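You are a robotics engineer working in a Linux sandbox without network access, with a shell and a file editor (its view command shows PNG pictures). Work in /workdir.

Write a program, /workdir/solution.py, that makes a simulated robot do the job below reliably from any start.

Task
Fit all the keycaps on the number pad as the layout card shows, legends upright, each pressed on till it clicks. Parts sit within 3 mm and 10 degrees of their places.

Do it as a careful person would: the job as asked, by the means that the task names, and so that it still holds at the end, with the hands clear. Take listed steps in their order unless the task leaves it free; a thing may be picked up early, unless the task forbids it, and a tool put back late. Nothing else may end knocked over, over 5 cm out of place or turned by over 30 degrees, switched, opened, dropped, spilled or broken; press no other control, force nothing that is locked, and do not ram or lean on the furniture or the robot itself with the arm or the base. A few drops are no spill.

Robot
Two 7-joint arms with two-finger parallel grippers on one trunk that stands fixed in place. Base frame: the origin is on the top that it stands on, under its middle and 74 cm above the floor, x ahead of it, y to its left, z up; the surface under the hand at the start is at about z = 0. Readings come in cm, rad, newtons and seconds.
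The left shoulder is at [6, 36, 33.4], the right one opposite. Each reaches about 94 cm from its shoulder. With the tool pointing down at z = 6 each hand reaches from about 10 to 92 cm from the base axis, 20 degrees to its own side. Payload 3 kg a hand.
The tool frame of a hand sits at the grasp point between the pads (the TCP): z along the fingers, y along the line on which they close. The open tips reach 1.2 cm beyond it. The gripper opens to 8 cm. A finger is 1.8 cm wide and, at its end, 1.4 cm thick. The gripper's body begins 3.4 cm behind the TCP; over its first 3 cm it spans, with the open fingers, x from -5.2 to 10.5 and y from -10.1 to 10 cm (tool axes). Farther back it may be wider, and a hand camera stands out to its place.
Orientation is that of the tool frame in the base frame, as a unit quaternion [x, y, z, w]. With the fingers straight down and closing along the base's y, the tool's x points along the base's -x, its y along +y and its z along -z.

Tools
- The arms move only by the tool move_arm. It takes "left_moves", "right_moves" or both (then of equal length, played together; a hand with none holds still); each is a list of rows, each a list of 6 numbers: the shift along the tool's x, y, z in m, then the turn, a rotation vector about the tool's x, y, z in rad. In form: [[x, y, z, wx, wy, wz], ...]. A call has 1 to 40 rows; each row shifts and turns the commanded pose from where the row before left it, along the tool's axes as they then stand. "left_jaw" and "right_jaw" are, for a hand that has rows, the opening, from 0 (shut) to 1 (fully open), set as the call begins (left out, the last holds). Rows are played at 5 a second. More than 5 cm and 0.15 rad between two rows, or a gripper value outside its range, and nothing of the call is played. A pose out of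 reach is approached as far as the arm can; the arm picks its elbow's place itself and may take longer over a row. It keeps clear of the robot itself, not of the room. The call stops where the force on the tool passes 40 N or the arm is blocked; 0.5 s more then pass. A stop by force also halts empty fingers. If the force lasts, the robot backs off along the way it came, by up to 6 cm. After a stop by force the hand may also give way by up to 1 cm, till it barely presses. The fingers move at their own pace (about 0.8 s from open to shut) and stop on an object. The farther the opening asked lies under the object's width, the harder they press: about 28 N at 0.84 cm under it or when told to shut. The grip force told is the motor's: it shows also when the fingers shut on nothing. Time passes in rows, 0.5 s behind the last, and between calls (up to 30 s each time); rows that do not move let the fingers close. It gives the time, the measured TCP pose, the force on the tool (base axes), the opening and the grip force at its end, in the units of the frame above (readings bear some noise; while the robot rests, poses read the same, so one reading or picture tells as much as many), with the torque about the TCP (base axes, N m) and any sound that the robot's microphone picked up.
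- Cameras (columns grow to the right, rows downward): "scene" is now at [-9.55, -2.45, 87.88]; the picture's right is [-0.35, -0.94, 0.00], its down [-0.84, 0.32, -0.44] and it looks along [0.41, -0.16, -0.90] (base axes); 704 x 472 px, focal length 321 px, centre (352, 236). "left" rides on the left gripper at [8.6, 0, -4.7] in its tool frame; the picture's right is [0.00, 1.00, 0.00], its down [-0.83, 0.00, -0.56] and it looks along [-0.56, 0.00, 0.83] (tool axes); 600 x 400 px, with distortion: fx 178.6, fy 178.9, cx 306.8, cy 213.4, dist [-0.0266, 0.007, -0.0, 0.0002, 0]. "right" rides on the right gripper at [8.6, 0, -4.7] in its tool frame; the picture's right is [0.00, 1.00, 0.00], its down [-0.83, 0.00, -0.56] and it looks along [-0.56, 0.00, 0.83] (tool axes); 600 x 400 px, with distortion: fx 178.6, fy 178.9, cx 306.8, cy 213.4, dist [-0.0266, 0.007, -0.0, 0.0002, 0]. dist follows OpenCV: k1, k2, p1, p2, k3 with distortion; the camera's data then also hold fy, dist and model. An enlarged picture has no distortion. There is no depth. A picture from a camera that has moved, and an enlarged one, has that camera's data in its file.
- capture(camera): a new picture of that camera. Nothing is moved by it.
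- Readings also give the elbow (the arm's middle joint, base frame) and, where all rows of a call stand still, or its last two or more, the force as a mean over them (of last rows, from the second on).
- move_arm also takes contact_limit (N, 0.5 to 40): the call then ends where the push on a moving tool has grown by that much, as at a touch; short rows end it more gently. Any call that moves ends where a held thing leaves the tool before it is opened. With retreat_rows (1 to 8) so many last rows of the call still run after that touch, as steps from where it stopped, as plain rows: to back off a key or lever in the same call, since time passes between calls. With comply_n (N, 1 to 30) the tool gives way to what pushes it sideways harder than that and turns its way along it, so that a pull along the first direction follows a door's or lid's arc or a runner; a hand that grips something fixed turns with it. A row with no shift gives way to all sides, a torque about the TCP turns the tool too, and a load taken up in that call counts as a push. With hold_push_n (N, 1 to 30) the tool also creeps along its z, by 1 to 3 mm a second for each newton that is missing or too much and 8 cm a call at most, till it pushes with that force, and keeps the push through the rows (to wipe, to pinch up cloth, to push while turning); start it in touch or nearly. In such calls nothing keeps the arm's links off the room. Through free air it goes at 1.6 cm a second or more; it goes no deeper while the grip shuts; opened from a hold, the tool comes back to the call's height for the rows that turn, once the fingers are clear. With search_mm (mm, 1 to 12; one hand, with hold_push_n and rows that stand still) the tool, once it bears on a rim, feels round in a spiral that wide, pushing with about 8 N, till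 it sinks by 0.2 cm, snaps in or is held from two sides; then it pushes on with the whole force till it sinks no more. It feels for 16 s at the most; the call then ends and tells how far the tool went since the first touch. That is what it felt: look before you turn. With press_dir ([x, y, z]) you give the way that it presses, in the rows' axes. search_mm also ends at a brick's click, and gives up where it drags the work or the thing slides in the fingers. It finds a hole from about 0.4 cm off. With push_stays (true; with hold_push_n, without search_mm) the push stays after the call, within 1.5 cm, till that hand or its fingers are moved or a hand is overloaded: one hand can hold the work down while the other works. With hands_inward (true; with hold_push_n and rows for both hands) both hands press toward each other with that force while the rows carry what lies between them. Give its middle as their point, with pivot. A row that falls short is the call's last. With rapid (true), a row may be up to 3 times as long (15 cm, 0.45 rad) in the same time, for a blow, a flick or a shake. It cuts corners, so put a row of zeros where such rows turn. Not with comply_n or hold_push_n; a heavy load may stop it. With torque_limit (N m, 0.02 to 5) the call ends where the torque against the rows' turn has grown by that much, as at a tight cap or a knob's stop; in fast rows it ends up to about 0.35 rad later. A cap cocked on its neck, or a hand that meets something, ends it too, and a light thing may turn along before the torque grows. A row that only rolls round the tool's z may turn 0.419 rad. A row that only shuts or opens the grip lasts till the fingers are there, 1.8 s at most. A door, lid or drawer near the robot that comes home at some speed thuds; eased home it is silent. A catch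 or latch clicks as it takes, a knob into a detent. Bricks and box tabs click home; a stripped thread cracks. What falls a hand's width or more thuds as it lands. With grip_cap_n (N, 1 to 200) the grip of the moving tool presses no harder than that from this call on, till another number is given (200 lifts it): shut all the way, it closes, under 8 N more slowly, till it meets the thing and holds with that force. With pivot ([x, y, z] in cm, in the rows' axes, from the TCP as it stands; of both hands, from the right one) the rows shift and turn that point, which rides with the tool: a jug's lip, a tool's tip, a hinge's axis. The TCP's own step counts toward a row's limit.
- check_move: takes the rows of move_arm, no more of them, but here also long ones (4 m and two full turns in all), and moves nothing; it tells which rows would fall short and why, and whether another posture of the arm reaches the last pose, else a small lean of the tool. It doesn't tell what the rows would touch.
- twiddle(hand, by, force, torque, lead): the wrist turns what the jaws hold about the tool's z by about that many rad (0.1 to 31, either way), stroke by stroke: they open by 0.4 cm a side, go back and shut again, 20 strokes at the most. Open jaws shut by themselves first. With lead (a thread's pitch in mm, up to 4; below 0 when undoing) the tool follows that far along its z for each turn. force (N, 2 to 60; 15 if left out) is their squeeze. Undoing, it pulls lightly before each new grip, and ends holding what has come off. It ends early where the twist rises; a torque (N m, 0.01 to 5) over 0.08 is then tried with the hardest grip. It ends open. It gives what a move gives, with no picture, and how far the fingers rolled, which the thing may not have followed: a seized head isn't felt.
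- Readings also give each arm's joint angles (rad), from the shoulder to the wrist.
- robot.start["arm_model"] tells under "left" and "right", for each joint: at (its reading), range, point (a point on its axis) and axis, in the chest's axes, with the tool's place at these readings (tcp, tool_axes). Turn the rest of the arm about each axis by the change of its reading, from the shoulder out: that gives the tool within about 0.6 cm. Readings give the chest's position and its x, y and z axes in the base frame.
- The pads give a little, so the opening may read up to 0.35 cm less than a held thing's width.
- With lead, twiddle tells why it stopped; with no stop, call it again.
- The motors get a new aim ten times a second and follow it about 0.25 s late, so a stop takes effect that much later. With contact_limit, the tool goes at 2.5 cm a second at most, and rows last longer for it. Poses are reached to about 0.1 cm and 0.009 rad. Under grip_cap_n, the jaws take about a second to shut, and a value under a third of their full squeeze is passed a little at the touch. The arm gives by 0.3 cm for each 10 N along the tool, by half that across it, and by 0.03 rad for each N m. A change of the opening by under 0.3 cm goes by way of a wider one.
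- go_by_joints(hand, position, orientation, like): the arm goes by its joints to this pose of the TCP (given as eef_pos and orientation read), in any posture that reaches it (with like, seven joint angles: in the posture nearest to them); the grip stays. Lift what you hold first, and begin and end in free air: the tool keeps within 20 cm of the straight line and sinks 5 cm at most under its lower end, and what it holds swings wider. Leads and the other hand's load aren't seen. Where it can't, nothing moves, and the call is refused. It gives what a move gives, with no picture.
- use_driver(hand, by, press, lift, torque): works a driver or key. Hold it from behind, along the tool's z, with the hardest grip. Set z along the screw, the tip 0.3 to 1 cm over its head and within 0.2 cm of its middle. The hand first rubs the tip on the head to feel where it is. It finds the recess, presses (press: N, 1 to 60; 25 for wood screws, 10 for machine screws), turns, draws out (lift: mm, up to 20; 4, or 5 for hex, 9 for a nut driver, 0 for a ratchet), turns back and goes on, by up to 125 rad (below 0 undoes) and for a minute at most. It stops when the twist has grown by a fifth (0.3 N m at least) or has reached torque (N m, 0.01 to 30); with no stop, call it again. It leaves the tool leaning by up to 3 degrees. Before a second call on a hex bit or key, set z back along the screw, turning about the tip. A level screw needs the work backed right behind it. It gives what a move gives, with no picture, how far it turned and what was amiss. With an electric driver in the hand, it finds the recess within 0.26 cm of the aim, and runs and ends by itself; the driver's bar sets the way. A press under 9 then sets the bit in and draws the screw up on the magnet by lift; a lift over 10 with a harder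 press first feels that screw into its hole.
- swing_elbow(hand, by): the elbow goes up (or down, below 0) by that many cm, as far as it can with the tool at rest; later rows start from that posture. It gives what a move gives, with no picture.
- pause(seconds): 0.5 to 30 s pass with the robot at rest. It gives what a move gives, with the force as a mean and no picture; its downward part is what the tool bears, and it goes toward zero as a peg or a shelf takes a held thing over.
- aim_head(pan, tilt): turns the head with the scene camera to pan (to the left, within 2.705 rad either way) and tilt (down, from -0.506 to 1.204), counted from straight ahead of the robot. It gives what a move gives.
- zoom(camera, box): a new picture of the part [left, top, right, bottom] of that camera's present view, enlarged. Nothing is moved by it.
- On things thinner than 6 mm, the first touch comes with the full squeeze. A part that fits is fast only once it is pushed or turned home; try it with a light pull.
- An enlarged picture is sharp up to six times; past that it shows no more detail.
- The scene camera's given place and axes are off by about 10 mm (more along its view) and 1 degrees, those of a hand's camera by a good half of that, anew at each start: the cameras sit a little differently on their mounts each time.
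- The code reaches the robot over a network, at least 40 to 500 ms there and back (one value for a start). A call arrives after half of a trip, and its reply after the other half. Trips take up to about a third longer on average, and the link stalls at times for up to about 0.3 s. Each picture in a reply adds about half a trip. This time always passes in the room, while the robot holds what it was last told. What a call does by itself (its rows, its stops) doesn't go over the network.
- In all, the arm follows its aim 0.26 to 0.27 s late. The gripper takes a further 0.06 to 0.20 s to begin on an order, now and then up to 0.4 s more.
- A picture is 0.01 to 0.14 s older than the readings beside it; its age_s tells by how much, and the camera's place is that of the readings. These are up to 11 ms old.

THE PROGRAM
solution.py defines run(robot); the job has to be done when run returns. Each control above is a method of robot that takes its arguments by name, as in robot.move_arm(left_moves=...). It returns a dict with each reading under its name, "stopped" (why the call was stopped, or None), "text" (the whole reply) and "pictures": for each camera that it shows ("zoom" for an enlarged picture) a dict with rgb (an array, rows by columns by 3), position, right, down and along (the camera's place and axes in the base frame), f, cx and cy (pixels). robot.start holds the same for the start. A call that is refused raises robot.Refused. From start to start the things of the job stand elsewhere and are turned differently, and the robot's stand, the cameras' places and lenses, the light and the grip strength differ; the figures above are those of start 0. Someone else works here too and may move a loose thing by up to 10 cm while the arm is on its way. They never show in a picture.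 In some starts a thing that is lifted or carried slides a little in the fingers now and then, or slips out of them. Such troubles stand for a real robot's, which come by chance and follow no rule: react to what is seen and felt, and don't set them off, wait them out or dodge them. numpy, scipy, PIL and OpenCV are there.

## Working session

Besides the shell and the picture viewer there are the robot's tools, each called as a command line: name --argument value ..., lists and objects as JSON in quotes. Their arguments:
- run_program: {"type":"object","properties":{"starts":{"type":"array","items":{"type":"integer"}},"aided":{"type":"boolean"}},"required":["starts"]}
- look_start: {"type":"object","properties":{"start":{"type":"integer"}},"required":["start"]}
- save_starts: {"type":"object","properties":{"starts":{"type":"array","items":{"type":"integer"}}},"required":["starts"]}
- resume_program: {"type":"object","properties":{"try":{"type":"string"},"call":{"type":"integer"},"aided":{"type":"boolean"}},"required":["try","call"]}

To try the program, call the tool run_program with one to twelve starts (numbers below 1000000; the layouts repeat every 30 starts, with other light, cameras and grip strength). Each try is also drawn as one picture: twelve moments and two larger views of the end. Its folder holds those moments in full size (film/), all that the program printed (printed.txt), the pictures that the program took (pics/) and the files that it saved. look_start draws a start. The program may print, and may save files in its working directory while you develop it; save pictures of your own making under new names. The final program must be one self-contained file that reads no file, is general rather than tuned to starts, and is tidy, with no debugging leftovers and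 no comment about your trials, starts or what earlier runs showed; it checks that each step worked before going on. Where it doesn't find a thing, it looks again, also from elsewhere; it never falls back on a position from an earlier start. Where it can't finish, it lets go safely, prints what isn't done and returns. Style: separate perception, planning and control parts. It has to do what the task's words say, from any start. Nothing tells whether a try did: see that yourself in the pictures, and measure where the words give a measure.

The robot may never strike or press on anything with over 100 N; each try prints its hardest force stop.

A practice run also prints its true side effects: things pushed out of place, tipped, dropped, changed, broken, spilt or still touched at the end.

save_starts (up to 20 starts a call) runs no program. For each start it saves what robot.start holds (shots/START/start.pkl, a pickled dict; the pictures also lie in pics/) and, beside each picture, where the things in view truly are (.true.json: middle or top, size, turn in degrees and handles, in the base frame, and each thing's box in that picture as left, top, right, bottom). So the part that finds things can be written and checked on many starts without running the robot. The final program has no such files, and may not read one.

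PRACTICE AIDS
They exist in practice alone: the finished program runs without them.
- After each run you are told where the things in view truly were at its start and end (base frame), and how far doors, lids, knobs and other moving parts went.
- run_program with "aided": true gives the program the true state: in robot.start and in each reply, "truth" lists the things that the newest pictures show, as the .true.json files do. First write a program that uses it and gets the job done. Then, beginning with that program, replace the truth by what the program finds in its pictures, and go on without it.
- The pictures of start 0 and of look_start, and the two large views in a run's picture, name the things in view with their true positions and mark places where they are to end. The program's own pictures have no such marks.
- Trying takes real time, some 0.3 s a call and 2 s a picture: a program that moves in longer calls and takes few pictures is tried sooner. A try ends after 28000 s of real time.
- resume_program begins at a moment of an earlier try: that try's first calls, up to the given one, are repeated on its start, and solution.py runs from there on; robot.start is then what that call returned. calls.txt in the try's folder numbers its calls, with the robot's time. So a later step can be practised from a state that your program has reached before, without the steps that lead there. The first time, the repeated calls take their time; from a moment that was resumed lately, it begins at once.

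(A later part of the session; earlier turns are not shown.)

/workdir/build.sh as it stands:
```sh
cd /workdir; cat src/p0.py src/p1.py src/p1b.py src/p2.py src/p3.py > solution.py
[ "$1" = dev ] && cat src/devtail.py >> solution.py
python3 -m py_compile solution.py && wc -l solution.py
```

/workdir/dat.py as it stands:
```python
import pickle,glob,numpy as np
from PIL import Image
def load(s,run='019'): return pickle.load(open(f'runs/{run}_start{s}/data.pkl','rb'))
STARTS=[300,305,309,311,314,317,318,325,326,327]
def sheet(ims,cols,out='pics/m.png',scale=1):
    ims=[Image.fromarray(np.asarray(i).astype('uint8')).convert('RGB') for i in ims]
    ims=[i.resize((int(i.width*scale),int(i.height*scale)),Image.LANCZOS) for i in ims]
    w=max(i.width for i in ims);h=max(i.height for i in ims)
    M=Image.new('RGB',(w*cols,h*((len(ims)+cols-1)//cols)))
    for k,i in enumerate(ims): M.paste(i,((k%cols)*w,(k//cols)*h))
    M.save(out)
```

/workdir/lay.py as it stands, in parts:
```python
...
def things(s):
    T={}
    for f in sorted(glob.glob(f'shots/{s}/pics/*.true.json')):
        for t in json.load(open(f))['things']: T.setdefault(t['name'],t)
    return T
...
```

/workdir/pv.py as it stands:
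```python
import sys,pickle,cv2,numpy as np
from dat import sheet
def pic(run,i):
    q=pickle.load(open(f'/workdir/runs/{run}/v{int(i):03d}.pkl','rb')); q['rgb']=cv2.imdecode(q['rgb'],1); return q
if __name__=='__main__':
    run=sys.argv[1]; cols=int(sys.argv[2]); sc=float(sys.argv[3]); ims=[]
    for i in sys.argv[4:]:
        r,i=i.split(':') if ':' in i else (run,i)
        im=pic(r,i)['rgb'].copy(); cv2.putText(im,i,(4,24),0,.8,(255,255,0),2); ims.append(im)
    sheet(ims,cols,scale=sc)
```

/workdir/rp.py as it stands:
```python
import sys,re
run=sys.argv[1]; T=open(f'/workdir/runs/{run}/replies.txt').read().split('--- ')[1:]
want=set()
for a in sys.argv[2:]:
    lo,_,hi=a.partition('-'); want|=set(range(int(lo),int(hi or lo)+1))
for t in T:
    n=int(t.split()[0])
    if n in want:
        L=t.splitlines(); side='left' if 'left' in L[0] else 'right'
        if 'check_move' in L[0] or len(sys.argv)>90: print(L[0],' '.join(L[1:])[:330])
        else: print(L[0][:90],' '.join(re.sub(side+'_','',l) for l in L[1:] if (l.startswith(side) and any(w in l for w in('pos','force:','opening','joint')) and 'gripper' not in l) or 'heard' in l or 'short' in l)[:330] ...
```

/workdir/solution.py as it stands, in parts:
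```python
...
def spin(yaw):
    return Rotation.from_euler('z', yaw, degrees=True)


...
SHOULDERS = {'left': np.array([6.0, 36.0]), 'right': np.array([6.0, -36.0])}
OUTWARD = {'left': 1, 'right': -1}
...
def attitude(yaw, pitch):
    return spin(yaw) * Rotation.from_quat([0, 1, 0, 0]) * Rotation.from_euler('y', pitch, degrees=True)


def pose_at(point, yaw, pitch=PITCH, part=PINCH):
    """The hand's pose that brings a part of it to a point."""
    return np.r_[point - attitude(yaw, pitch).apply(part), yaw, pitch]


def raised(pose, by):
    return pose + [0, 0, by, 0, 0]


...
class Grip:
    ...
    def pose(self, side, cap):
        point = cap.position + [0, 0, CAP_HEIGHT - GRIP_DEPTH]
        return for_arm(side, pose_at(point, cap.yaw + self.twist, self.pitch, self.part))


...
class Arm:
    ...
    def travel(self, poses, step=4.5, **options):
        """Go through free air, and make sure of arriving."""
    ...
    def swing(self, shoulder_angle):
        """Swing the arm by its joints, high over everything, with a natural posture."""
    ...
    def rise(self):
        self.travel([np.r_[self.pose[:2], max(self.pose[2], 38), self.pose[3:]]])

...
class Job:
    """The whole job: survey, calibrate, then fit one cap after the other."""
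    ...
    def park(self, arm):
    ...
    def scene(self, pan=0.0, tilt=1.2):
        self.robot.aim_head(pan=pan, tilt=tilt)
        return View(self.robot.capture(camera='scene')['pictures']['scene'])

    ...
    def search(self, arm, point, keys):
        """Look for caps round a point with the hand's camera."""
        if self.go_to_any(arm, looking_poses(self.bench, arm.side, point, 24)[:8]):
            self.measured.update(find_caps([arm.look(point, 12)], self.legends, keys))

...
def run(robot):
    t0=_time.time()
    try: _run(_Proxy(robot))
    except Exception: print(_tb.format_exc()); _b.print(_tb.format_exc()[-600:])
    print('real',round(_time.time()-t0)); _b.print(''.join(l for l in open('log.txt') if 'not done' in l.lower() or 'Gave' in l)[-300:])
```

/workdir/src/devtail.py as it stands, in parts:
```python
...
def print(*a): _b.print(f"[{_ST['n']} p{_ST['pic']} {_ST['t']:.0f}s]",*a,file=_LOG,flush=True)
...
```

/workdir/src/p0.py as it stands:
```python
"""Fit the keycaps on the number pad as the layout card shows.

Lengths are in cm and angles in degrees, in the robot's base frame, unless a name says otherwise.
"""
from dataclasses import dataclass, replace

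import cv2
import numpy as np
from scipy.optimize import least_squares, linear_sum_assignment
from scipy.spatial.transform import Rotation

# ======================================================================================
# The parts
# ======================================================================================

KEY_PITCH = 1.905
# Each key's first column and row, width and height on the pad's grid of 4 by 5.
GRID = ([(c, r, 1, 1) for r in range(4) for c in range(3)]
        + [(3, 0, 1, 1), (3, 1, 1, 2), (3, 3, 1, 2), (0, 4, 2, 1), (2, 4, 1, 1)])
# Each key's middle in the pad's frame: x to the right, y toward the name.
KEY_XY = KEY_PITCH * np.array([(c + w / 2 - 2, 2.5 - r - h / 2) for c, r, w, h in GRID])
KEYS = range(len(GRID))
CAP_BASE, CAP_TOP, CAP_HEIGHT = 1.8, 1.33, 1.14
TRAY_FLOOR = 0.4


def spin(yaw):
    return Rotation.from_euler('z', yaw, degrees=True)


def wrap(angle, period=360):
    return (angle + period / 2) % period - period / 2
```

View /workdir/start0/pics/000_scene.png

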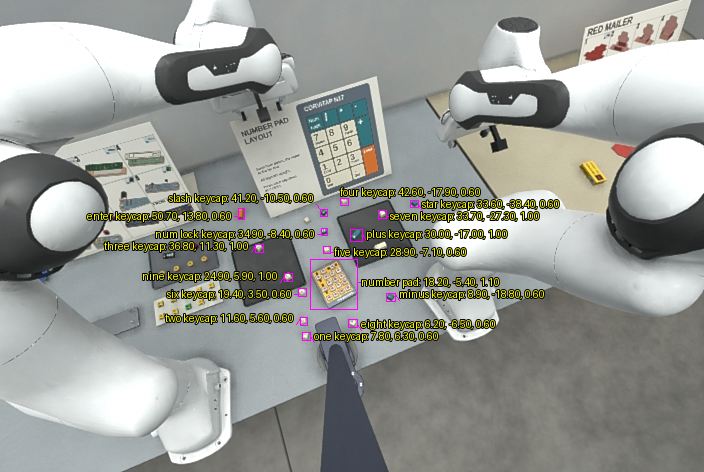

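```bash
cd /workdir; python3 pv.py 021_start1 3 0.55 34 35 36 41 42 43 97 102 103; python3 -c "
from PIL import Image; print(Image.open('pics/m.png').size)"; cat runs/021_start5/log.txt | cut -c1-150 | grep -v "press 0\|lies" | head -90
```

```text
(990, 651)
[54 p26 61s] calibrated left 7 [-0.144 -0.29  -0.6    0.004 -0.009  0.002  0.   ] 0.0099
[81 p33 102s] calibrated right 7 [ 0.068  0.159 -0.651 -0.002  0.003  0.005 -0.   ] 0.007
[81 p33 102s] seat right 13 [24.7 -1.9  0.2] -3
[86 p35 111s]   measured plus [24.79 -1.72  0.4 ] -2.2 z 0.39 misfit 0.011 ('err', array([ 0.09, -0.02,  0.  ]), np.float64(-0.2))
[91 p35 118s]   held [-0.94  0.    2.05] opening 1.34 grip Grip(twist=90, pitch=15, opening=2.2) joints None
[101 p38 127s]   setback: the stem was not seen
[103 p38 130s] seat right 5 [16.1 15.1  0.2] -178
[108 p40 137s]   measured nine [16.16 14.99  0.  ] -178.1 z 0.17 misfit 0.009 ('err', array([ 0.06, -0.01,  0.  ]), np.float64(-0.1))
[114 p40 147s]   held [-0.91  0.    2.  ] opening 1.39 grip Grip(twist=0, pitch=15, opening=2.2) joints None
[126 p41 164s] seat right 3 [ 34.6 -13.4   0.2] -173
[131 p43 171s]   measured seven [ 34.69 -13.35   0.4 ] -172.8 z 0.47 misfit 0.015 ('err', array([0.09, 0.05, 0.  ]), np.float64(0.2))
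[134 p43 176s]   held [-0.92 -0.    2.05] opening 1.37 grip Grip(twist=270, pitch=15, opening=2.2) joints None
[144 p46 187s]   setback: the pad was not found
[145 p46 189s]    HEARD ['heard: thud']
[146 p46 190s] seat right 8 [13.4 26.   0.2] -36
[160 p46 190s]   refused
[160 p46 190s] seat right 1 [29.9 14.9  0.2] -125
[165 p48 205s]   measured slash [30.03 14.95  0.  ] -125.2 z 0.02 misfit 0.007 ('err', array([0.13, 0.05, 0.  ]), np.float64(-0.2))
[170 p48 212s]   held [-0.89  0.    2.13] opening 1.32 grip Grip(twist=270, pitch=15, opening=2.2) joints None
[179 p49 225s]    STOP stopped in row 7 (right hand): the held thing left the tool; the commanded pose is now the measured one
[193 p51 243s] seat right 16 [27.4  3.4  0.2] -105
[198 p53 253s]   measured dot [27.5   3.39  0.  ] -105.0 z 0.08 misfit 0.012 None
[201 p53 259s]   held [-0.93  0.    2.02] opening 1.38 grip Grip(twist=270, pitch=15, opening=2.2) joints None
[220 p56 286s] seat right 11 [ 9.3 14.2  0.2] 31
[225 p58 296s]   measured three [ 9.36 14.19  0.  ] 30.3 z 0.06 misfit 0.009 ('err', array([ 0.16, -0.01,  0.  ]), np.float64(-0.7))
[233 p58 305s]   held [-0.93  0.    1.98] opening 1.38 grip Grip(twist=90, pitch=15, opening=2.2) joints None
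[255 p61 334s] seat right 10 [21.4  6.   0.2] 171
[260 p63 342s]   measured two [21.49  5.97  0.  ] 170.5 z 0.1 misfit 0.007 ('err', array([ 0.09, -0.03,  0.  ]), np.float64(-0.5))
[266 p63 350s]   held [-0.96  0.    2.05] opening 1.37 grip Grip(twist=270, pitch=15, opening=2.2) joints None
[293 p66 383s] seat right 7 [25.2 12.2  0.2] -32
[298 p68 390s]   measured five [25.28 12.14  0.  ] -31.5 z 0.03 misfit 0.006 ('err', array([ 0.08, -0.06,  0.  ]), np.float64(-0.5))
[302 p68 396s]   held [-0.9  -0.    1.93] opening 1.4 grip Grip(twist=90, pitch=15, opening=2.2) joints None
[325 p70 426s]    STOP stopped in row 4 (right hand): the force on the tool passed its limit at 40 N (the readings are from after the stop); the comma
[328 p71 429s] seat right 14 [29.7 21.9  0.2] -62
[333 p73 435s]   measured enter [29.41 21.76  0.4 ] -62.4 z 0.43 misfit 0.01 ('err', array([0.01, 0.06, 0.  ]), np.float64(-0.4))
[337 p73 440s]   held [-0.86  0.    1.93] opening 1.39 grip Grip(twist=270, pitch=15, opening=2.2) joints None
[347 p76 453s]   setback: the stem was not seen
[349 p76 456s] seat right 9 [30.4 26.4  0.2] -125
[354 p78 464s]   measured one [30.23 26.28  0.4 ] -126.0 z 0.52 misfit 0.01 ('err', array([0.03, 0.08, 0.  ]), np.float64(-0.0))
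[357 p78 469s]   held [-0.9   0.    1.91] opening 1.4 grip Grip(twist=270, pitch=15, opening=2.2) joints None
[367 p81 482s]   setback: the pad was not found
[368 p81 484s]    HEARD ['heard: thud']
[369 p81 484s] seat right 12 [36.3 -4.8  0.2] -100
[374 p83 491s]   measured minus [36.26 -4.88  0.4 ] -100.1 z 0.53 misfit 0.008 ('err', array([ 0.06, -0.08,  0.  ]), np.float64(-0.1))
[382 p83 500s]   held [-0.92  0.    2.04] opening 1.35 grip Grip(twist=90, pitch=15, opening=2.2) joints None
[409 p86 536s] seat right 0 [43.1 27.8  0.2] -14
[414 p88 546s]   measured num lock [43.25 27.93  0.  ] -13.8 z 0.09 misfit 0.008 ('err', array([ 0.05, -0.07,  0.  ]), np.float64(0.2))
[417 p88 552s]   held [-0.95 -0.    2.05] opening 1.36 grip Grip(twist=0, pitch=15, opening=2.2) joints None
[443 p91 585s] fetch right 8 [13.4 26.   0.2] -36
[499 p91 585s]   refused
[499 p91 585s] fetch right 15 [24.7 -8.4  0.2] -87
[504 p93 602s]   measured zero [24.62 -8.38  0.4 ] -86.6 z 0.54 misfit 0.011 None
[508 p93 608s]   held [ 0.01 -0.    1.99] opening 1.4 grip Grip(twist=180, pitch=0, opening=np.float64(2.2500000000000004)) joints None
[509 p93 610s]   setback: there is no place to put the cap down
[517 p93 632s] seat left 4 [ 14.5 -19.3   0.2] 69
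[538 p93 632s]   refused
[538 p93 632s] seat left 6 [ 17.3 -15.2   0.2] -32
[543 p95 647s]   measured four [ 17.22 -15.34   0.  ] -32.3 z 0.09 misfit 0.007 ('err', array([0.02, 0.06, 0.  ]), np.float64(-0.3))
[546 p95 652s]   held [-0.94 -0.    1.93] opening 1.4 grip Grip(twist=180, pitch=15, opening=2.2) joints None
[568 p98 681s] seat left 2 [ 25.5 -25.5   0.2] -78
[580 p100 690s]   measured star [ 25.48 -25.72   0.  ] -77.1 z 0.02 misfit 0.011 ('err', array([-0.02, -0.02,  0.  ]), np.float64(-0.1))
[583 p100 696s]   held [-0.9 -0.   1.9] opening 1.39 grip Grip(twist=90, pitch=15, opening=2.2) joints None
[599 p101 720s] fetch left 4 [ 14.5 -19.4   0.2] 69
[611 p103 728s]   measured eight [ 14.39 -19.51   0.  ] 68.2 z -0.03 misfit 0.01 ('err', array([-0.01,  0.09,  0.  ]), np.float64(0.2))
[616 p103 735s]   held [0.03 0.   2.16] opening 1.31 grip Grip(twist=180, pitch=0, opening=np.float64(2.25)) joints None
[617 p103 736s]    STOP stopped in row 3 (left hand): the held thing left the tool; the commanded pose is now the measured one
[617 p103 736s]   setback: the left arm was stopped: stopped in row 3 (left hand): the held thing left the tool; the commanded pose is now the measure
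[740 p117 809s] Gave up: the left arm fell short
[740 p117 809s] not done: [2, 3, 4, 5, 8, 9, 13, 14, 15]
[740 p117 809s] real 856
```

View /workdir/pics/m.png

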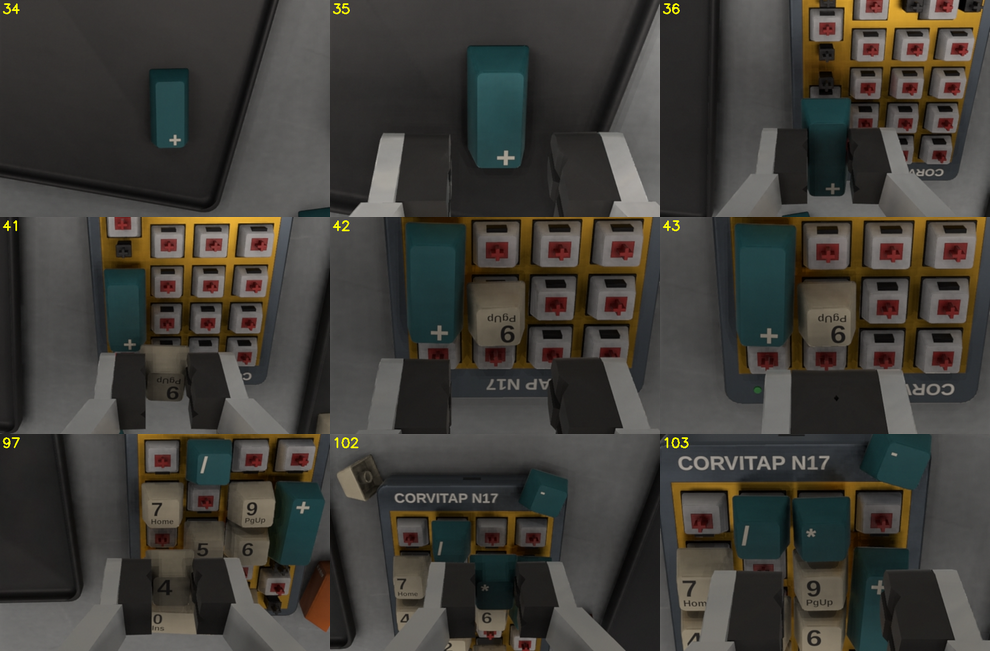

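```bash
cd /workdir; python3 pv.py 021_start5 3 0.55 44 45 46 79 80 81 49 50 51; python3 lay.py | cut -c1-200
```

```text
0 n=15 pad [18.2, -5.4] 97.0 nn 3.9 pad 4.2 mast [ 6.2 -6.5] base 17.4
1 n=15 pad [27.8, 3.5] -90.0 nn 5.0 pad 4.6 mast [11.3  6.8] base 16.5
2 n=15 pad [27.8, 3.5] -90.0 nn 4.1 pad 4.0 mast [18.   0.6] base 20.3
3 n=15 pad [27.8, -6.5] -90.0 nn 4.7 pad 3.2 mast [14.6  2.3] base 12.4
4 n=15 pad [27.8, 3.5] -90.0 nn 4.7 pad 5.3 mast [ 8.6 -4.6] base 14.0
5 n=15 pad [37.0, 6.6] 87.0 nn 4.6 pad 3.8 mast [ 9.2 14.2] base 12.4
6 n=15 pad [27.8, 13.5] -90.0 nn 4.6 pad 3.8 mast [7.4 8.2] base 21.6
7 n=15 pad [23.0, 2.9] -95.0 nn 4.8 pad 5.0 mast [10.6  3.2] base 16.0
8 n=15 pad [27.8, -1.5] -90.0 nn 5.3 pad 4.4 mast [12.6 -4.6] base 20.0
9 n=15 pad [27.8, 3.5] -90.0 nn 4.7 pad 2.5 mast [ 7.4 -7.3] base 11.4
10 n=15 pad [27.8, 3.5] -90.0 nn 4.5 pad 5.3 mast [ 7.3 -7.4] base 21.5
11 n=12 pad [27.8, 8.5] -90.0 card [((4.8), -26, 'nine'), ((5.7), 9, 'star'), ((5.8), 1, 'plus')] nn 4.8 pad 2.7 mast [12.4  7.1] base 20.8
12 n=15 pad [27.8, -6.5] -90.0 nn 4.3 pad 3.1 mast [ 9.7 11.9] base 15.6
13 n=15 pad [27.8, 13.5] -90.0 nn 4.5 pad 4.2 mast [14.9  2.7] base 12.8
14 n=15 pad [27.8, 8.5] -90.0 nn 4.6 pad 3.8 mast [12.5  2.3] base 11.5
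15 n=15 pad [27.8, 3.5] -90.0 nn 4.1 pad 3.1 mast [11.8  2.9] base 18.6
16 n=15 pad [30.9, 4.9] -91.0 nn 5.7 pad 3.7 mast [8.9 6.3] base 15.6
17 n=14 pad [27.8, 3.5] -90.0 card [((3.8), -24, 'slash'), ((4.2), -13, 'nine'), ((4.2), 4, 'two')] nn 4.3 pad 4.6 mast [13.3  7.1] base 11.8
18 n=15 pad [21.1, 3.3] -5.0 nn 4.4 pad 5.1 mast [12.6 11.9] base 17.1
19 n=15 pad [20.1, -7.3] -106.0 nn 4.4 pad 5.2 mast [14.6  3.7] base 14.2
20 n=15 pad [27.8, 3.5] -90.0 nn 4.7 pad 2.7 mast [11.7  4. ] base 12.9
21 n=15 pad [27.8, 3.5] -90.0 nn 4.0 pad 3.7 mast [13.4  0.8] base 12.3
22 n=15 pad [22.8, -1.5] -90.0 nn 4.0 pad 3.7 mast [ 5.5 11.6] base 16.8
23 n=15 pad [27.8, 13.5] -90.0 nn 5.0 pad 5.6 mast [7.2 7.2] base 15.9
24 n=15 pad [27.8, 3.5] -90.0 nn 4.9 pad 4.2 mast [13.5 -3.1] base 11.3
25 n=15 pad [15.5, -1.9] -90.0 nn 5.4 pad 3.7 mast [14.9 11.3] base 13.9
26 n=10 pad [17.1, 4.5] 77.0 card [((5.1), -2, 'two'), ((5.6), -27, 'enter'), ((6.5), -7, 'three')] nn 4.7 pad 7.7 mast [ 8.5 -7. ] base 14.8
27 n=15 pad [27.8, -6.5] -90.0 nn 4.2 pad 2.6 mast [5.9 7.2] base 11.2
28 n=13 pad [15.6, 3.1] -77.0 card [((6.0), -18, 'six'), ((10.8), 2, 'three'), ((11.7), -16, 'num lock')] nn 4.8 pad 9.1 mast [ 24.5 -13.4] base 15.6
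29 n=15 pad [27.8, 3.5] -90.0 nn 5.9 pad 3.6 mast [ 9.2 14.4] base 17.3
```

View /workdir/pics/m.png

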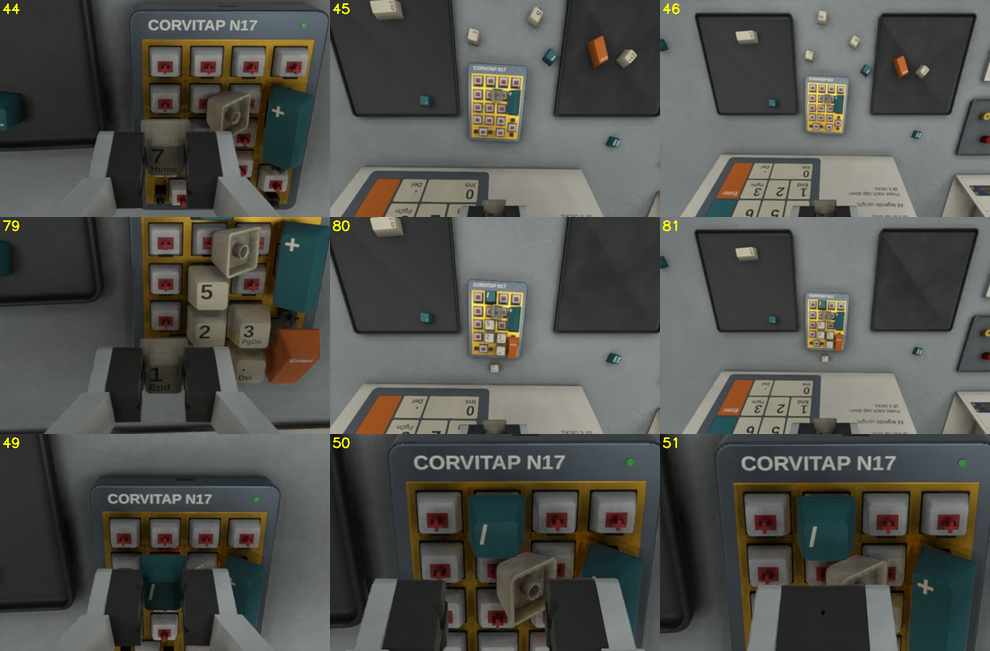

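```bash
cd /workdir; sed -n 7,16p runs/021_start5/log.txt | cut -c1-150; python3 rp.py 021_start5 115-126 | cut -c1-260; python3 pv.py 021_start5 3 0.55 38 41 43; python3 rp.py 021_start5 323-326; grep -i -A3 "hardest" runs/021_start5/printed.txt | head
```

```text
[103 p38 130s] seat right 5 [16.1 15.1  0.2] -178
[108 p40 137s]   measured nine [16.16 14.99  0.  ] -178.1 z 0.17 misfit 0.009 ('err', array([ 0.06, -0.01,  0.  ]), np.float64(-0.1))
[114 p40 147s]   held [-0.91  0.    2.  ] opening 1.39 grip Grip(twist=0, pitch=15, opening=2.2) joints None
[124 p41 160s]   setback: something lies in the way on the pad
[126 p41 164s] seat right 3 [ 34.6 -13.4   0.2] -173
[131 p43 171s]   measured seven [ 34.69 -13.35   0.4 ] -172.8 z 0.47 misfit 0.015 ('err', array([0.09, 0.05, 0.  ]), np.float64(0.2))
[134 p43 176s]   held [-0.92 -0.    2.05] opening 1.37 grip Grip(twist=270, pitch=15, opening=2.2) joints None
[144 p46 187s]   setback: the pad was not found
[145 p46 189s]    HEARD ['heard: thud']
[146 p46 190s] seat right 8 [13.4 26.   0.2] -36
115 move_arm {'right_moves': 6} eef_pos: [16.45, 15.21, 7.1] wrist_force: [-0.5, -0.1, 0.3] opening: 1.39 joint angles: [0.904, 0.457, 0.466, 2.271, -0.918, 0.576, -1.045] right joints allow a turn about the tool's z of: [3.84, -2.793]
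116 check_move {'right_moves': 3} every row is in reach
117 move_arm {'right_moves': 15} eef_pos: [35.33, 7.32, 7.02] wrist_force: [0.6, 0.2, 0.8] opening: 1.39 joint angles: [0.728, 0.489, 0.274, 2.124, -0.36, 0.805, -0.253] right joints allow a turn about the tool's z of: [2.967, -3.84]
118 zoom {'camera': 'right', 'box': [205, 189, 398, 317]} 
119 move_arm {'right_moves': 3} eef_pos: [35.38, 7.19, 5.0] wrist_force: [-0.1, -0.3, -0.6] opening: 1.35 joint angles: [0.735, 0.534, 0.26, 2.117, -0.382, 0.771, -0.237] right joints allow a turn about the tool's z of: [2.967, -3.84]
120 move_arm {'right_moves': 1} eef_pos: [35.58, 7.28, 5.05] wrist_force: [-1.0, -0.6, -0.5] opening: 1.35 joint angles: [0.735, 0.536, 0.258, 2.11, -0.382, 0.773, -0.241] right joints allow a turn about the tool's z of: [2.967, -3.84]
121 move_arm {'right_moves': 1} eef_pos: [35.68, 7.25, 4.93] wrist_force: [-1.1, 0.0, 0.6] opening: 1.35 joint angles: [0.735, 0.539, 0.258, 2.108, -0.38, 0.773, -0.237] right joints allow a turn about the tool's z of: [2.967, -3.84]
122 move_arm {'right_moves': 1} eef_pos: [35.57, 7.17, 5.04] wrist_force: [0.0, -0.1, -0.7] opening: 1.35 joint angles: [0.733, 0.534, 0.258, 2.114, -0.379, 0.773, -0.236] right joints allow a turn about the tool's z of: [2.967, -3.84]
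123 move_arm {'right_moves': 1} eef_pos: [35.58, 7.22, 4.99] wrist_force: [-0.7, -0.8, 0.1] opening: 1.35 joint angles: [0.735, 0.538, 0.258, 2.11, -0.379, 0.773, -0.236] right joints allow a turn about the tool's z of: [2.967, -3.84]
124 move_arm {'right_moves': 7} eef_pos: [35.65, 7.3, 4.86] wrist_force: [0.2, -0.4, 6.5] mean force: [-0.77, 0.08, 6.39] opening: 1.35 joint angles: [0.735, 0.541, 0.257, 2.11, -0.382, 0.768, -0.234] right joints allow a turn about the tool's z of: [2.967, -3
125 move_arm {'right_moves': 3, 'right_jaw': 0.3} eef_pos: [35.65, 7.3, 4.87] wrist_force: [-0.2, 0.3, -0.3] mean force: [0.02, -0.22, 0.24] opening: 2.38 joint angles: [0.735, 0.541, 0.258, 2.108, -0.38, 0.771, -0.234] right joints allow a turn about the tool
126 move_arm {'right_moves': 4} eef_pos: [35.74, 7.24, 9.83] wrist_force: [0.2, -0.5, -0.1] opening: 2.38 joint angles: [0.709, 0.431, 0.293, 2.126, -0.33, 0.859, -0.278] right joints allow a turn about the tool's z of: [2.967, -3.84]
323 move_arm {'right_moves': 1} eef_pos: [37.93, 5.59, 5.53] wrist_force: [-0.8, 0.1, 0.2] opening: 0.0 joint angles: [0.531, 0.476, 0.344, 2.292, -1.031, 0.419, -1.304] right joints allow a turn about the tool's z of: [4.887, -2.443]
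324 move_arm {'right_moves': 7} eef_pos: [37.91, 5.6, 4.66] wrist_force: [-0.4, 0.3, 0.8] mean force: [0.1, -0.07, 0.76] opening: 0.0 joint angles: [0.543, 0.499, 0.328, 2.279, -1.058, 0.412, -1.279] right joints allow a turn about the tool's z of: [4.887, -2.443]
325 move_arm {'right_moves': 5} eef_pos: [37.93, 5.64, 4.48] wrist_force: [-0.2, 0.2, 1.7] opening: 0.0 joint angles: [0.546, 0.504, 0.325, 2.278, -1.065, 0.408, -1.276] right joints allow a turn about the tool's z of: [4.887, -2.443] heard: snap
326 move_arm {'right_moves': 5} eef_pos: [37.99, 5.61, 5.54] wrist_force: [0.2, -1.3, 0.6] opening: 0.0 joint angles: [0.529, 0.476, 0.346, 2.29, -1.031, 0.419, -1.306] right joints allow a turn about the tool's z of: [4.887, -2.443]
```

View /workdir/pics/m.png

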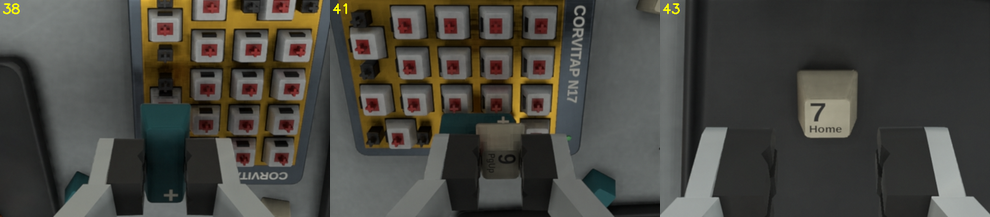

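```bash
cd /workdir; python3 - <<'E'
from lay import *
names=set()
for s in range(30):
    T=things(s); out=[]
    for k,v in T.items():
        if 'keycap' in k:
            p=np.array(v['centre'][:2]); d=np.hypot(p[0]-6,abs(p[1])-36)
            if d<21: out.append(f"({p[0]},{p[1]}) d{d:.0f} y{v['yaw']:.0f}")
        elif k not in names: names.add(k); print('   ',s,k,v['centre'],v.get('size'))
    print(s,*out)
E
cat runs/021_start5/replies.txt | grep -A6 "^--- 147 " | cut -c1-600; python3 -c "
import pickle; d=pickle.load(open('/workdir/shots/0/start.pkl','rb')); import pprint; pprint.pprint(d['arm_model']['left'],width=200)"
```

```text
    0 number pad [18.2, -5.4, 1.1] [9.0, 11.7, 2.2]
0 (8.9,-18.8) d17 y-54
1 (16.2,23.0) d17 y180
2 (24.7,28.0) d20 y32
3 (17.3,-31.0) d12 y-57
4 (15.0,-25.3) d14 y14 (10.2,22.1) d15 y-55
5 (14.4,-19.6) d18 y68 (13.3,26.0) d12 y-36
6
7 (21.9,34.2) d16 y43 (22.7,-32.1) d17 y161
8 (19.5,-21.3) d20 y-109
9 (12.0,-25.5) d12 y123 (3.8,24.8) d11 y99
10
    11 layout card [56.6, 6.1, 13.3] [42.0, 19.3, 26.5]
    11 cap tray [29.8, 25.5, 0.5] [18.0, 18.0, 0.9]
    11 knurled knob [44.2, 44.0, 1.2] [1.8, 1.8, 1.6]
11 (9.6,15.5) d21 y102
12 (25.1,-38.5) d19 y-121 (13.6,22.4) d16 y-94
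13 (11.4,24.4) d13 y36 (14.9,18.6) d20 y-13
14 (17.3,33.9) d11 y-18 (4.2,22.0) d14 y78
15 (14.9,-19.7) d19 y-18 (19.1,21.9) d19 y45
16 (8.3,-15.9) d20 y86 (7.1,20.4) d16 y3
17 (17.8,35.8) d12 y34 (18.9,-24.5) d17 y11
18 (16.4,21.7) d18 y-152 (19.8,-25.9) d17 y86
19 (10.0,22.4) d14 y-84 (13.9,-17.8) d20 y-44 (20.3,23.5) d19 y108
20 (23.2,-32.0) d18 y95 (15.1,26.8) d13 y-106 (20.4,32.9) d15 y105
21 (17.0,-21.8) d18 y-164 (11.3,-24.9) d12 y-19 (16.8,22.2) d18 y36
22 (10.4,16.1) d20 y-59 (10.2,-19.7) d17 y-65
23 (14.5,22.6) d16 y-135 (23.7,35.0) d18 y180 (22.9,24.5) d20 y0
24 (9.1,25.1) d11 y88
25 (6.7,-22.1) d14 y108 (24.6,-32.3) d19 y-100 (22.0,27.5) d18 y176 (10.5,19.5) d17 y-151
26 (17.5,25.6) d16 y94 (20.7,37.9) d15 y148
27 (8.4,-19.2) d17 y165 (7.8,-24.9) d11 y-94
28 (19.4,28.1) d16 y-115 (23.8,26.1) d20 y163
29 (21.4,-28.1) d17 y148
--- 147 check_move {'right_moves': 10}
right hand would fall short: row 2, 3, 4, 5, 6, 7 (row 2: the arm would meet the other arm; short by 12.0 cm and 0.314 rad; another posture of the arm reaches the last pose)
--- 148 check_move {'right_moves': 11}
right hand would fall short: row 3, 4, 5, 6, 7, 8 (row 3: the arm would meet the other arm; short by 10.4 cm and 0.367 rad; another posture of the arm reaches the last pose)
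--- 149 check_move {'right_moves': 12}
right hand would fall short: row 4, 5, 6, 7, 8 (row 4: the arm would meet the other arm; short by 8.5 cm and 0.0 rad; another posture of the arm reaches the last pose)
--- 150 check_move {'right_moves': 12}
{'at': [0.58451, 0.29775, 0.07453, 1.74655, -0.02461, 1.09816, 0.66706],
 'axis': [[0.0, 0.0, -1.0], [0.5518, 0.834, 0.0], [-0.2446, 0.1618, -0.956], [0.6097, 0.7924, -0.0219], [-0.6996, 0.5508, 0.4552], [0.6187, 0.7857, 0.0001], [-0.0001, 0.0, 1.0]],
 'point': [[6.0, 36.0, 0.0], [6.0, 36.0, 0.0], [13.73, 30.89, 30.21], [19.95, 26.03, 27.8], [49.89, 2.72, 17.67], [49.89, 2.72, 17.67], [56.8, -2.73, 6.97]],
 'range': [[-2.86234, 2.86234], [-1.72788, 1.72788], [-2.86234, 2.86234], [0.10472, 3.03687], [-2.86234, 2.86234], [-0.57596, 3.12414], [-3.64774, 2.07694]],
 'slides': [False, False, False, False, False, False, False],
 'tcp': [56.8, -2.73, -3.03],
 'tool_axes': [[-1.0, -0.0001, -0.0001], [-0.0001, 1.0, 0.0], [0.0001, 0.0, -1.0]]}
```

```bash
cd /workdir; cat > src/x1.py <<'E'
import re
def _exp(robot):
    job=Job(robot); L,R=job.arms['left'],job.arms['right']
    for a in (L,R): a.rise()
    for a in sorted((L,R),key=lambda a:-a.position[1]*OUTWARD[a.side]): job.park(a)
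    for pan in (2.5,-2.5,1.5,-1.5): job.scene(pan,0.75)
    job.scene()
    if not TEST: return
    R.swing(0); R.swing(0.9)
    R.travel([np.array([28,10,20,120,0.])])
    def sw(arm,ang,r,like):
        b=ang*OUTWARD[arm.side]; pose=np.r_[SHOULDERS[arm.side]+spin(b).apply([r,0,0])[:2],40,b,0]
        rep=robot.go_by_joints(hand=arm.side,position=pose[:3].tolist(),orientation=attitude(*pose[3:]).as_quat().tolist(),like=[-np.radians(ang)]+like)
        print('parked',ang,r,rep['left_joint angles'])
    for ang,r,like in ((90,58,[.2,0,1.7,0,1.2,0]),(130,58,[.2,0,1.7,0,1.2,0]),(160,58,[.2,0,1.7,0,1.2,0])):
        sw(L,ang,r,like)
        for b in (-95,-50,-5):
            for d in (11.2,13,16):
                out=[]
                for pitch in (-18,-10,0,15):
                    o=''
                    for off in (-40,-20,0,20,40):
                        p=np.r_[SHOULDERS['left']+spin(b).apply([d,0,0])[:2],0.4]; yaw=b+180+off
                        take=pose_at(p,yaw,pitch,np.array([0,0,1.2])); pre=take+np.r_[spin(b).apply([8,0,5]),0,0]
                        rows=[x for x,_,_ in R.rows([np.r_[28,12,12,yaw,pitch],pre,raised(take,3),take],25,50)]
                        t=robot.check_move(right_moves=rows)['text']
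                        m=re.search(r'short by ([\d.]+) cm',t)
                        o+=(f"{float(m.group(1)):4.1f}"+('o' if 'other arm' in t else 's' if 'stretch' in t else '?')) if m else '  -  '
                    out.append(o)
                print(b,d,' | '.join(out))
def _run(robot):
    global TEST
    TEST=abs(robot.start['left_eef_pos'][0]-56.81)<0.05
    _exp(robot)
E
sh build.sh dev; cat src/x1.py >> solution.py; sed -i 's/try: _run(_Proxy(robot))/try: globals()["_run"](_Proxy(robot))/' solution.py; tail -50 solution.py | head -14
```

```text
1290 solution.py
    o=getattr(cls,name)
    def f(*a,**k):
        r=o(*a,**k); after(r,*a); return r
    f.__name__=name; setattr(cls,name,f)
_mc=measure_cap
def measure_cap(far,near):
    z=fit_cap([far.sighting,near.sighting],near,True)[0].position[2]; c,m=_mc(far,near); t=_truth(c.key)
    print('  measured',NAMES[c.key],c.position.round(2),round(c.yaw,1),'z',round(z,2),'misfit',round(m,3),t and ('err',(c.position-t['centre']+[0,0,.6]).round(2),round(wrap(c.yaw-t['yaw']),1))); return c,m
def _held(r,job,arm,*a): print('  held',r.position.round(2),'opening',arm.opening,'grip',a[1],'joints',None)
_wrap(Job,'pick',_held)
_run=run
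def run(robot):
    t0=_time.time()
    try: globals()["_run"](_Proxy(robot))
```

run_program --starts '[0,3,7,16]'

```text
start 0: the program ran to its end; ended at 88 s after 564 calls; force stops 0; side effects: none; picture: runs/022_start0/film.png
truly, at the start (base frame, cm): number pad middle [18.2, -5.4, 1.1], turned 97.0 degrees; num lock keycap middle [34.9, -8.4, 0.6], turned 173.0 degrees; slash keycap middle [41.2, -10.5, 0.6], turned 34.0 degrees; star keycap middle [33.6, -38.4, 0.6], turned -164.0 degrees; minus keycap middle [8.9, -18.8, 0.6], turned -54.0 degrees; seven keycap middle [33.7, -27.3, 1.0], turned -173.0 degrees; eight keycap middle [6.2, -6.5, 0.6], turned -139.0 degrees; nine keycap middle [24.9, 5.9, 1.0], turned -77.0 degrees; plus keycap middle [30.0, -17.0, 1.0], turned 32.0 degrees; four keycap middle [42.6, -17.9, 0.6], turned -168.0 degrees; five keycap middle [28.9, -7.1, 0.6], turned -94.0 degrees; six keycap middle [19.4, 3.5, 0.6], turned 23.0 degrees; one keycap middle [7.8, 6.3, 0.6], turned 149.0 degrees; two keycap middle [11.6, 5.6, 0.6], turned -12.0 degrees; three keycap middle [36.8, 11.3, 1.0], turned 23.0 degrees; enter keycap middle [50.7, 13.8, 0.6], turned -107.0 degrees
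truly, at the end (base frame, cm): number pad middle [18.2, -5.4, 1.1], turned 97.0 degrees; num lock keycap middle [34.9, -8.4, 0.6], turned 173.0 degrees; slash keycap middle [41.2, -10.5, 0.6], turned 34.0 degrees; star keycap middle [33.6, -38.4, 0.6], turned -164.0 degrees; minus keycap middle [8.9, -18.8, 0.6], turned -54.0 degrees; seven keycap middle [33.7, -27.3, 1.0], turned -173.0 degrees; eight keycap middle [6.2, -6.5, 0.6], turned -139.0 degrees; nine keycap middle [24.9, 5.9, 1.0], turned -77.0 degrees; plus keycap middle [30.0, -17.0, 1.0], turned 32.0 degrees; four keycap middle [42.6, -17.9, 0.6], turned -168.0 degrees; five keycap middle [28.9, -7.1, 0.6], turned -94.0 degrees; six keycap middle [19.4, 3.5, 0.6], turned 23.0 degrees; one keycap middle [7.8, 6.3, 0.6], turned 149.0 degrees; two keycap middle [11.6, 5.6, 0.6], turned -12.0 degrees; three keycap middle [36.8, 11.3, 1.0], turned 23.0 degrees; enter keycap middle [50.7, 13.8, 0.6], turned -107.0 degrees

start 3: the program ran to its end; ended at 35 s after 18 calls; force stops 0; side effects: none; picture: runs/022_start3/film.png
truly, at the start (base frame, cm): number pad middle [27.8, -6.5, 1.1], turned -90.0 degrees; num lock keycap middle [43.3, 16.7, 0.6], turned -31.0 degrees; slash keycap middle [15.3, -11.7, 0.6], turned -159.0 degrees; star keycap middle [17.3, -31.0, 0.6], turned -57.0 degrees; minus keycap middle [36.8, -11.3, 0.6], turned -138.0 degrees; seven keycap middle [34.2, -28.4, 1.0], turned -175.0 degrees; eight keycap middle [44.5, -30.4, 0.6], turned -11.0 degrees; nine keycap middle [38.0, -6.3, 0.6], turned 137.0 degrees; plus keycap middle [42.1, -21.0, 0.6], turned -173.0 degrees; four keycap middle [31.5, -36.9, 0.6], turned -158.0 degrees; five keycap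 middle [14.6, 2.3, 0.6], turned 137.0 degrees; six keycap middle [42.6, -8.5, 0.6], turned -168.0 degrees; two keycap middle [39.9, -31.1, 0.6], turned -161.0 degrees; three keycap middle [34.7, 9.1, 1.0], turned -46.0 degrees; enter keycap middle [28.1, 4.2, 1.0], turned 12.0 degrees; zero keycap middle [24.2, -23.2, 1.0], turned -88.0 degrees
truly, at the end (base frame, cm): number pad middle [27.8, -6.5, 1.1], turned -90.0 degrees; num lock keycap middle [43.3, 16.7, 0.6], turned -31.0 degrees; star keycap middle [17.3, -31.0, 0.6], turned -57.0 degrees; minus keycap middle [36.8, -11.3, 0.6], turned -138.0 degrees; eight keycap middle [44.5, -30.4, 0.6], turned -11.0 degrees; nine keycap middle [38.0, -6.3, 0.6], turned 137.0 degrees; plus keycap middle [42.1, -21.0, 0.6], turned -173.0 degrees; five keycap middle [14.6, 2.3, 0.6], turned 137.0 degrees; six keycap middle [42.6, -8.5, 0.6], turned -168.0 degrees; two keycap middle [39.9, -31.1, 0.6], turned -161.0 degrees; enter keycap middle [28.1, 4.2, 1.0], turned 12.0 degrees; zero keycap middle [24.2, -23.2, 1.0], turned -88.0 degrees; dot keycap middle [40.8, 0.3, 0.6], turned -129.0 degrees

start 7: the program ran to its end; ended at 32 s after 18 calls; force stops 0; side effects: none; picture: runs/022_start7/film.png
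truly, at the start (base frame, cm): number pad middle [23.0, 2.9, 1.1], turned -95.0 degrees; num lock keycap middle [6.1, 11.6, 0.6], turned 6.0 degrees; slash keycap middle [35.7, 3.9, 0.6], turned -154.0 degrees; star keycap middle [25.7, -26.5, 0.6], turned -153.0 degrees; minus keycap middle [33.6, -0.4, 0.6], turned 158.0 degrees; seven keycap middle [34.6, -18.4, 1.0], turned -173.0 degrees; eight keycap middle [31.2, -6.8, 1.0], turned -141.0 degrees; nine keycap middle [36.5, 25.8, 1.0], turned 97.0 degrees; plus keycap middle [41.5, -17.6, 0.6], turned -177.0 degrees; four keycap middle [7.1, -9.0, 0.6], turned 9.0 degrees; five keycap middle [40.1, -0.5, 0.6], turned 80.0 degrees; six keycap middle [21.9, 34.2, 0.6], turned 43.0 degrees; one keycap middle [41.5, 22.9, 0.6], turned 83.0 degrees; two keycap middle [22.7, -32.1, 0.6], turned 161.0 degrees; three keycap middle [10.6, 3.2, 0.6], turned 159.0 degrees; enter keycap middle [44.7, 9.7, 0.6], turned 165.0 degrees
truly, at the end (base frame, cm): number pad middle [23.0, 2.9, 1.1], turned -95.0 degrees; num lock keycap middle [6.1, 11.6, 0.6], turned 6.0 degrees; slash keycap middle [35.7, 3.9, 0.6], turned -154.0 degrees; star keycap middle [25.7, -26.5, 0.6], turned -153.0 degrees; minus keycap middle [33.6, -0.4, 0.6], turned 158.0 degrees; seven keycap middle [34.6, -18.4, 1.0], turned -173.0 degrees; eight keycap middle [31.2, -6.8, 1.0], turned -141.0 degrees; nine keycap middle [36.5, 25.8, 1.0], turned 97.0 degrees; plus keycap middle [41.5, -17.6, 0.6], turned -177.0 degrees; four keycap middle [7.1, -9.0, 0.6], turned 9.0 degrees; five keycap middle [40.1, -0.5, 0.6], turned 80.0 degrees; six keycap middle [21.9, 34.2, 0.6], turned 43.0 degrees; one keycap middle [41.5, 22.9, 0.6], turned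 83.0 degrees; two keycap middle [22.7, -32.1, 0.6], turned 161.0 degrees; three keycap middle [10.6, 3.2, 0.6], turned 159.0 degrees; enter keycap middle [44.7, 9.7, 0.6], turned 165.0 degrees
truly, parts that move: red mailer left inner wall turns from 90 (shut) to 0 (open) degrees: -0 at the start, -0 to -0 on the way, -0 at the end; red mailer left wall top turns from 90 (shut) to 0 (open) degrees: -0 at the start, -0 to -0 on the way, -0 at the end

start 16: the program ran to its end; ended at 33 s after 18 calls; force stops 0; side effects: none; picture: runs/022_start16/film.png
truly, at the start (base frame, cm): number pad middle [30.9, 4.9, 1.1], turned -91.0 degrees; num lock keycap middle [16.1, -10.1, 0.6], turned -124.0 degrees; slash keycap middle [41.6, -0.9, 0.6], turned -82.0 degrees; star keycap middle [17.2, 13.7, 0.6], turned 37.0 degrees; minus keycap middle [26.4, -27.8, 0.6], turned -37.0 degrees; seven keycap middle [34.6, -18.4, 1.0], turned -173.0 degrees; eight keycap middle [45.7, -22.5, 0.6], turned -111.0 degrees; nine keycap middle [40.6, 21.3, 0.6], turned 154.0 degrees; plus keycap middle [8.3, -15.9, 0.6], turned 86.0 degrees; four keycap middle [41.1, 4.8, 0.6], turned -178.0 degrees; five keycap middle [7.1, 20.4, 0.6], turned 3.0 degrees; six keycap middle [16.7, 7.6, 0.6], turned 131.0 degrees; one keycap middle [21.3, 1.0, 0.6], turned -179.0 degrees; two keycap middle [42.5, -29.0, 0.6], turned 67.0 degrees; three keycap middle [23.9, 19.0, 1.0], turned 63.0 degrees; enter keycap middle [8.9, 6.3, 0.6], turned -48.0 degrees
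truly, at the end (base frame, cm): number pad middle [30.9, 4.9, 1.1], turned -91.0 degrees; num lock keycap middle [16.1, -10.1, 0.6], turned -124.0 degrees; slash keycap middle [41.6, -0.9, 0.6], turned -82.0 degrees; star keycap middle [17.2, 13.7, 0.6], turned 37.0 degrees; minus keycap middle [26.4, -27.8, 0.6], turned -37.0 degrees; seven keycap middle [34.6, -18.4, 1.0], turned -173.0 degrees; eight keycap middle [45.7, -22.5, 0.6], turned -111.0 degrees; nine keycap middle [40.6, 21.3, 0.6], turned 154.0 degrees; plus keycap middle [8.3, -15.9, 0.6], turned 86.0 degrees; five keycap middle [7.1, 20.4, 0.6], turned 3.0 degrees; six keycap middle [16.7, 7.6, 0.6], turned 131.0 degrees; two keycap middle [42.5, -29.0, 0.6], turned 67.0 degrees; three keycap middle [23.9, 19.0, 1.0], turned 63.0 degrees; enter keycap middle [8.9, 6.3, 0.6], turned -48.0 degrees; zero keycap middle [24.5, -13.4, 1.0], turned -87.0 degrees; dot keycap middle [14.1, 2.8, 0.6], turned 44.0 degrees
truly, parts that move: red mailer left inner wall turns from 90 (shut) to 0 (open) degrees: -0 at the start, -0 to -0 on the way, -0 at the end; red mailer left wall top turns from 90 (shut) to 0 (open) degrees: -0 at the start, -0 to -0 on the way, -0 at the end
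```

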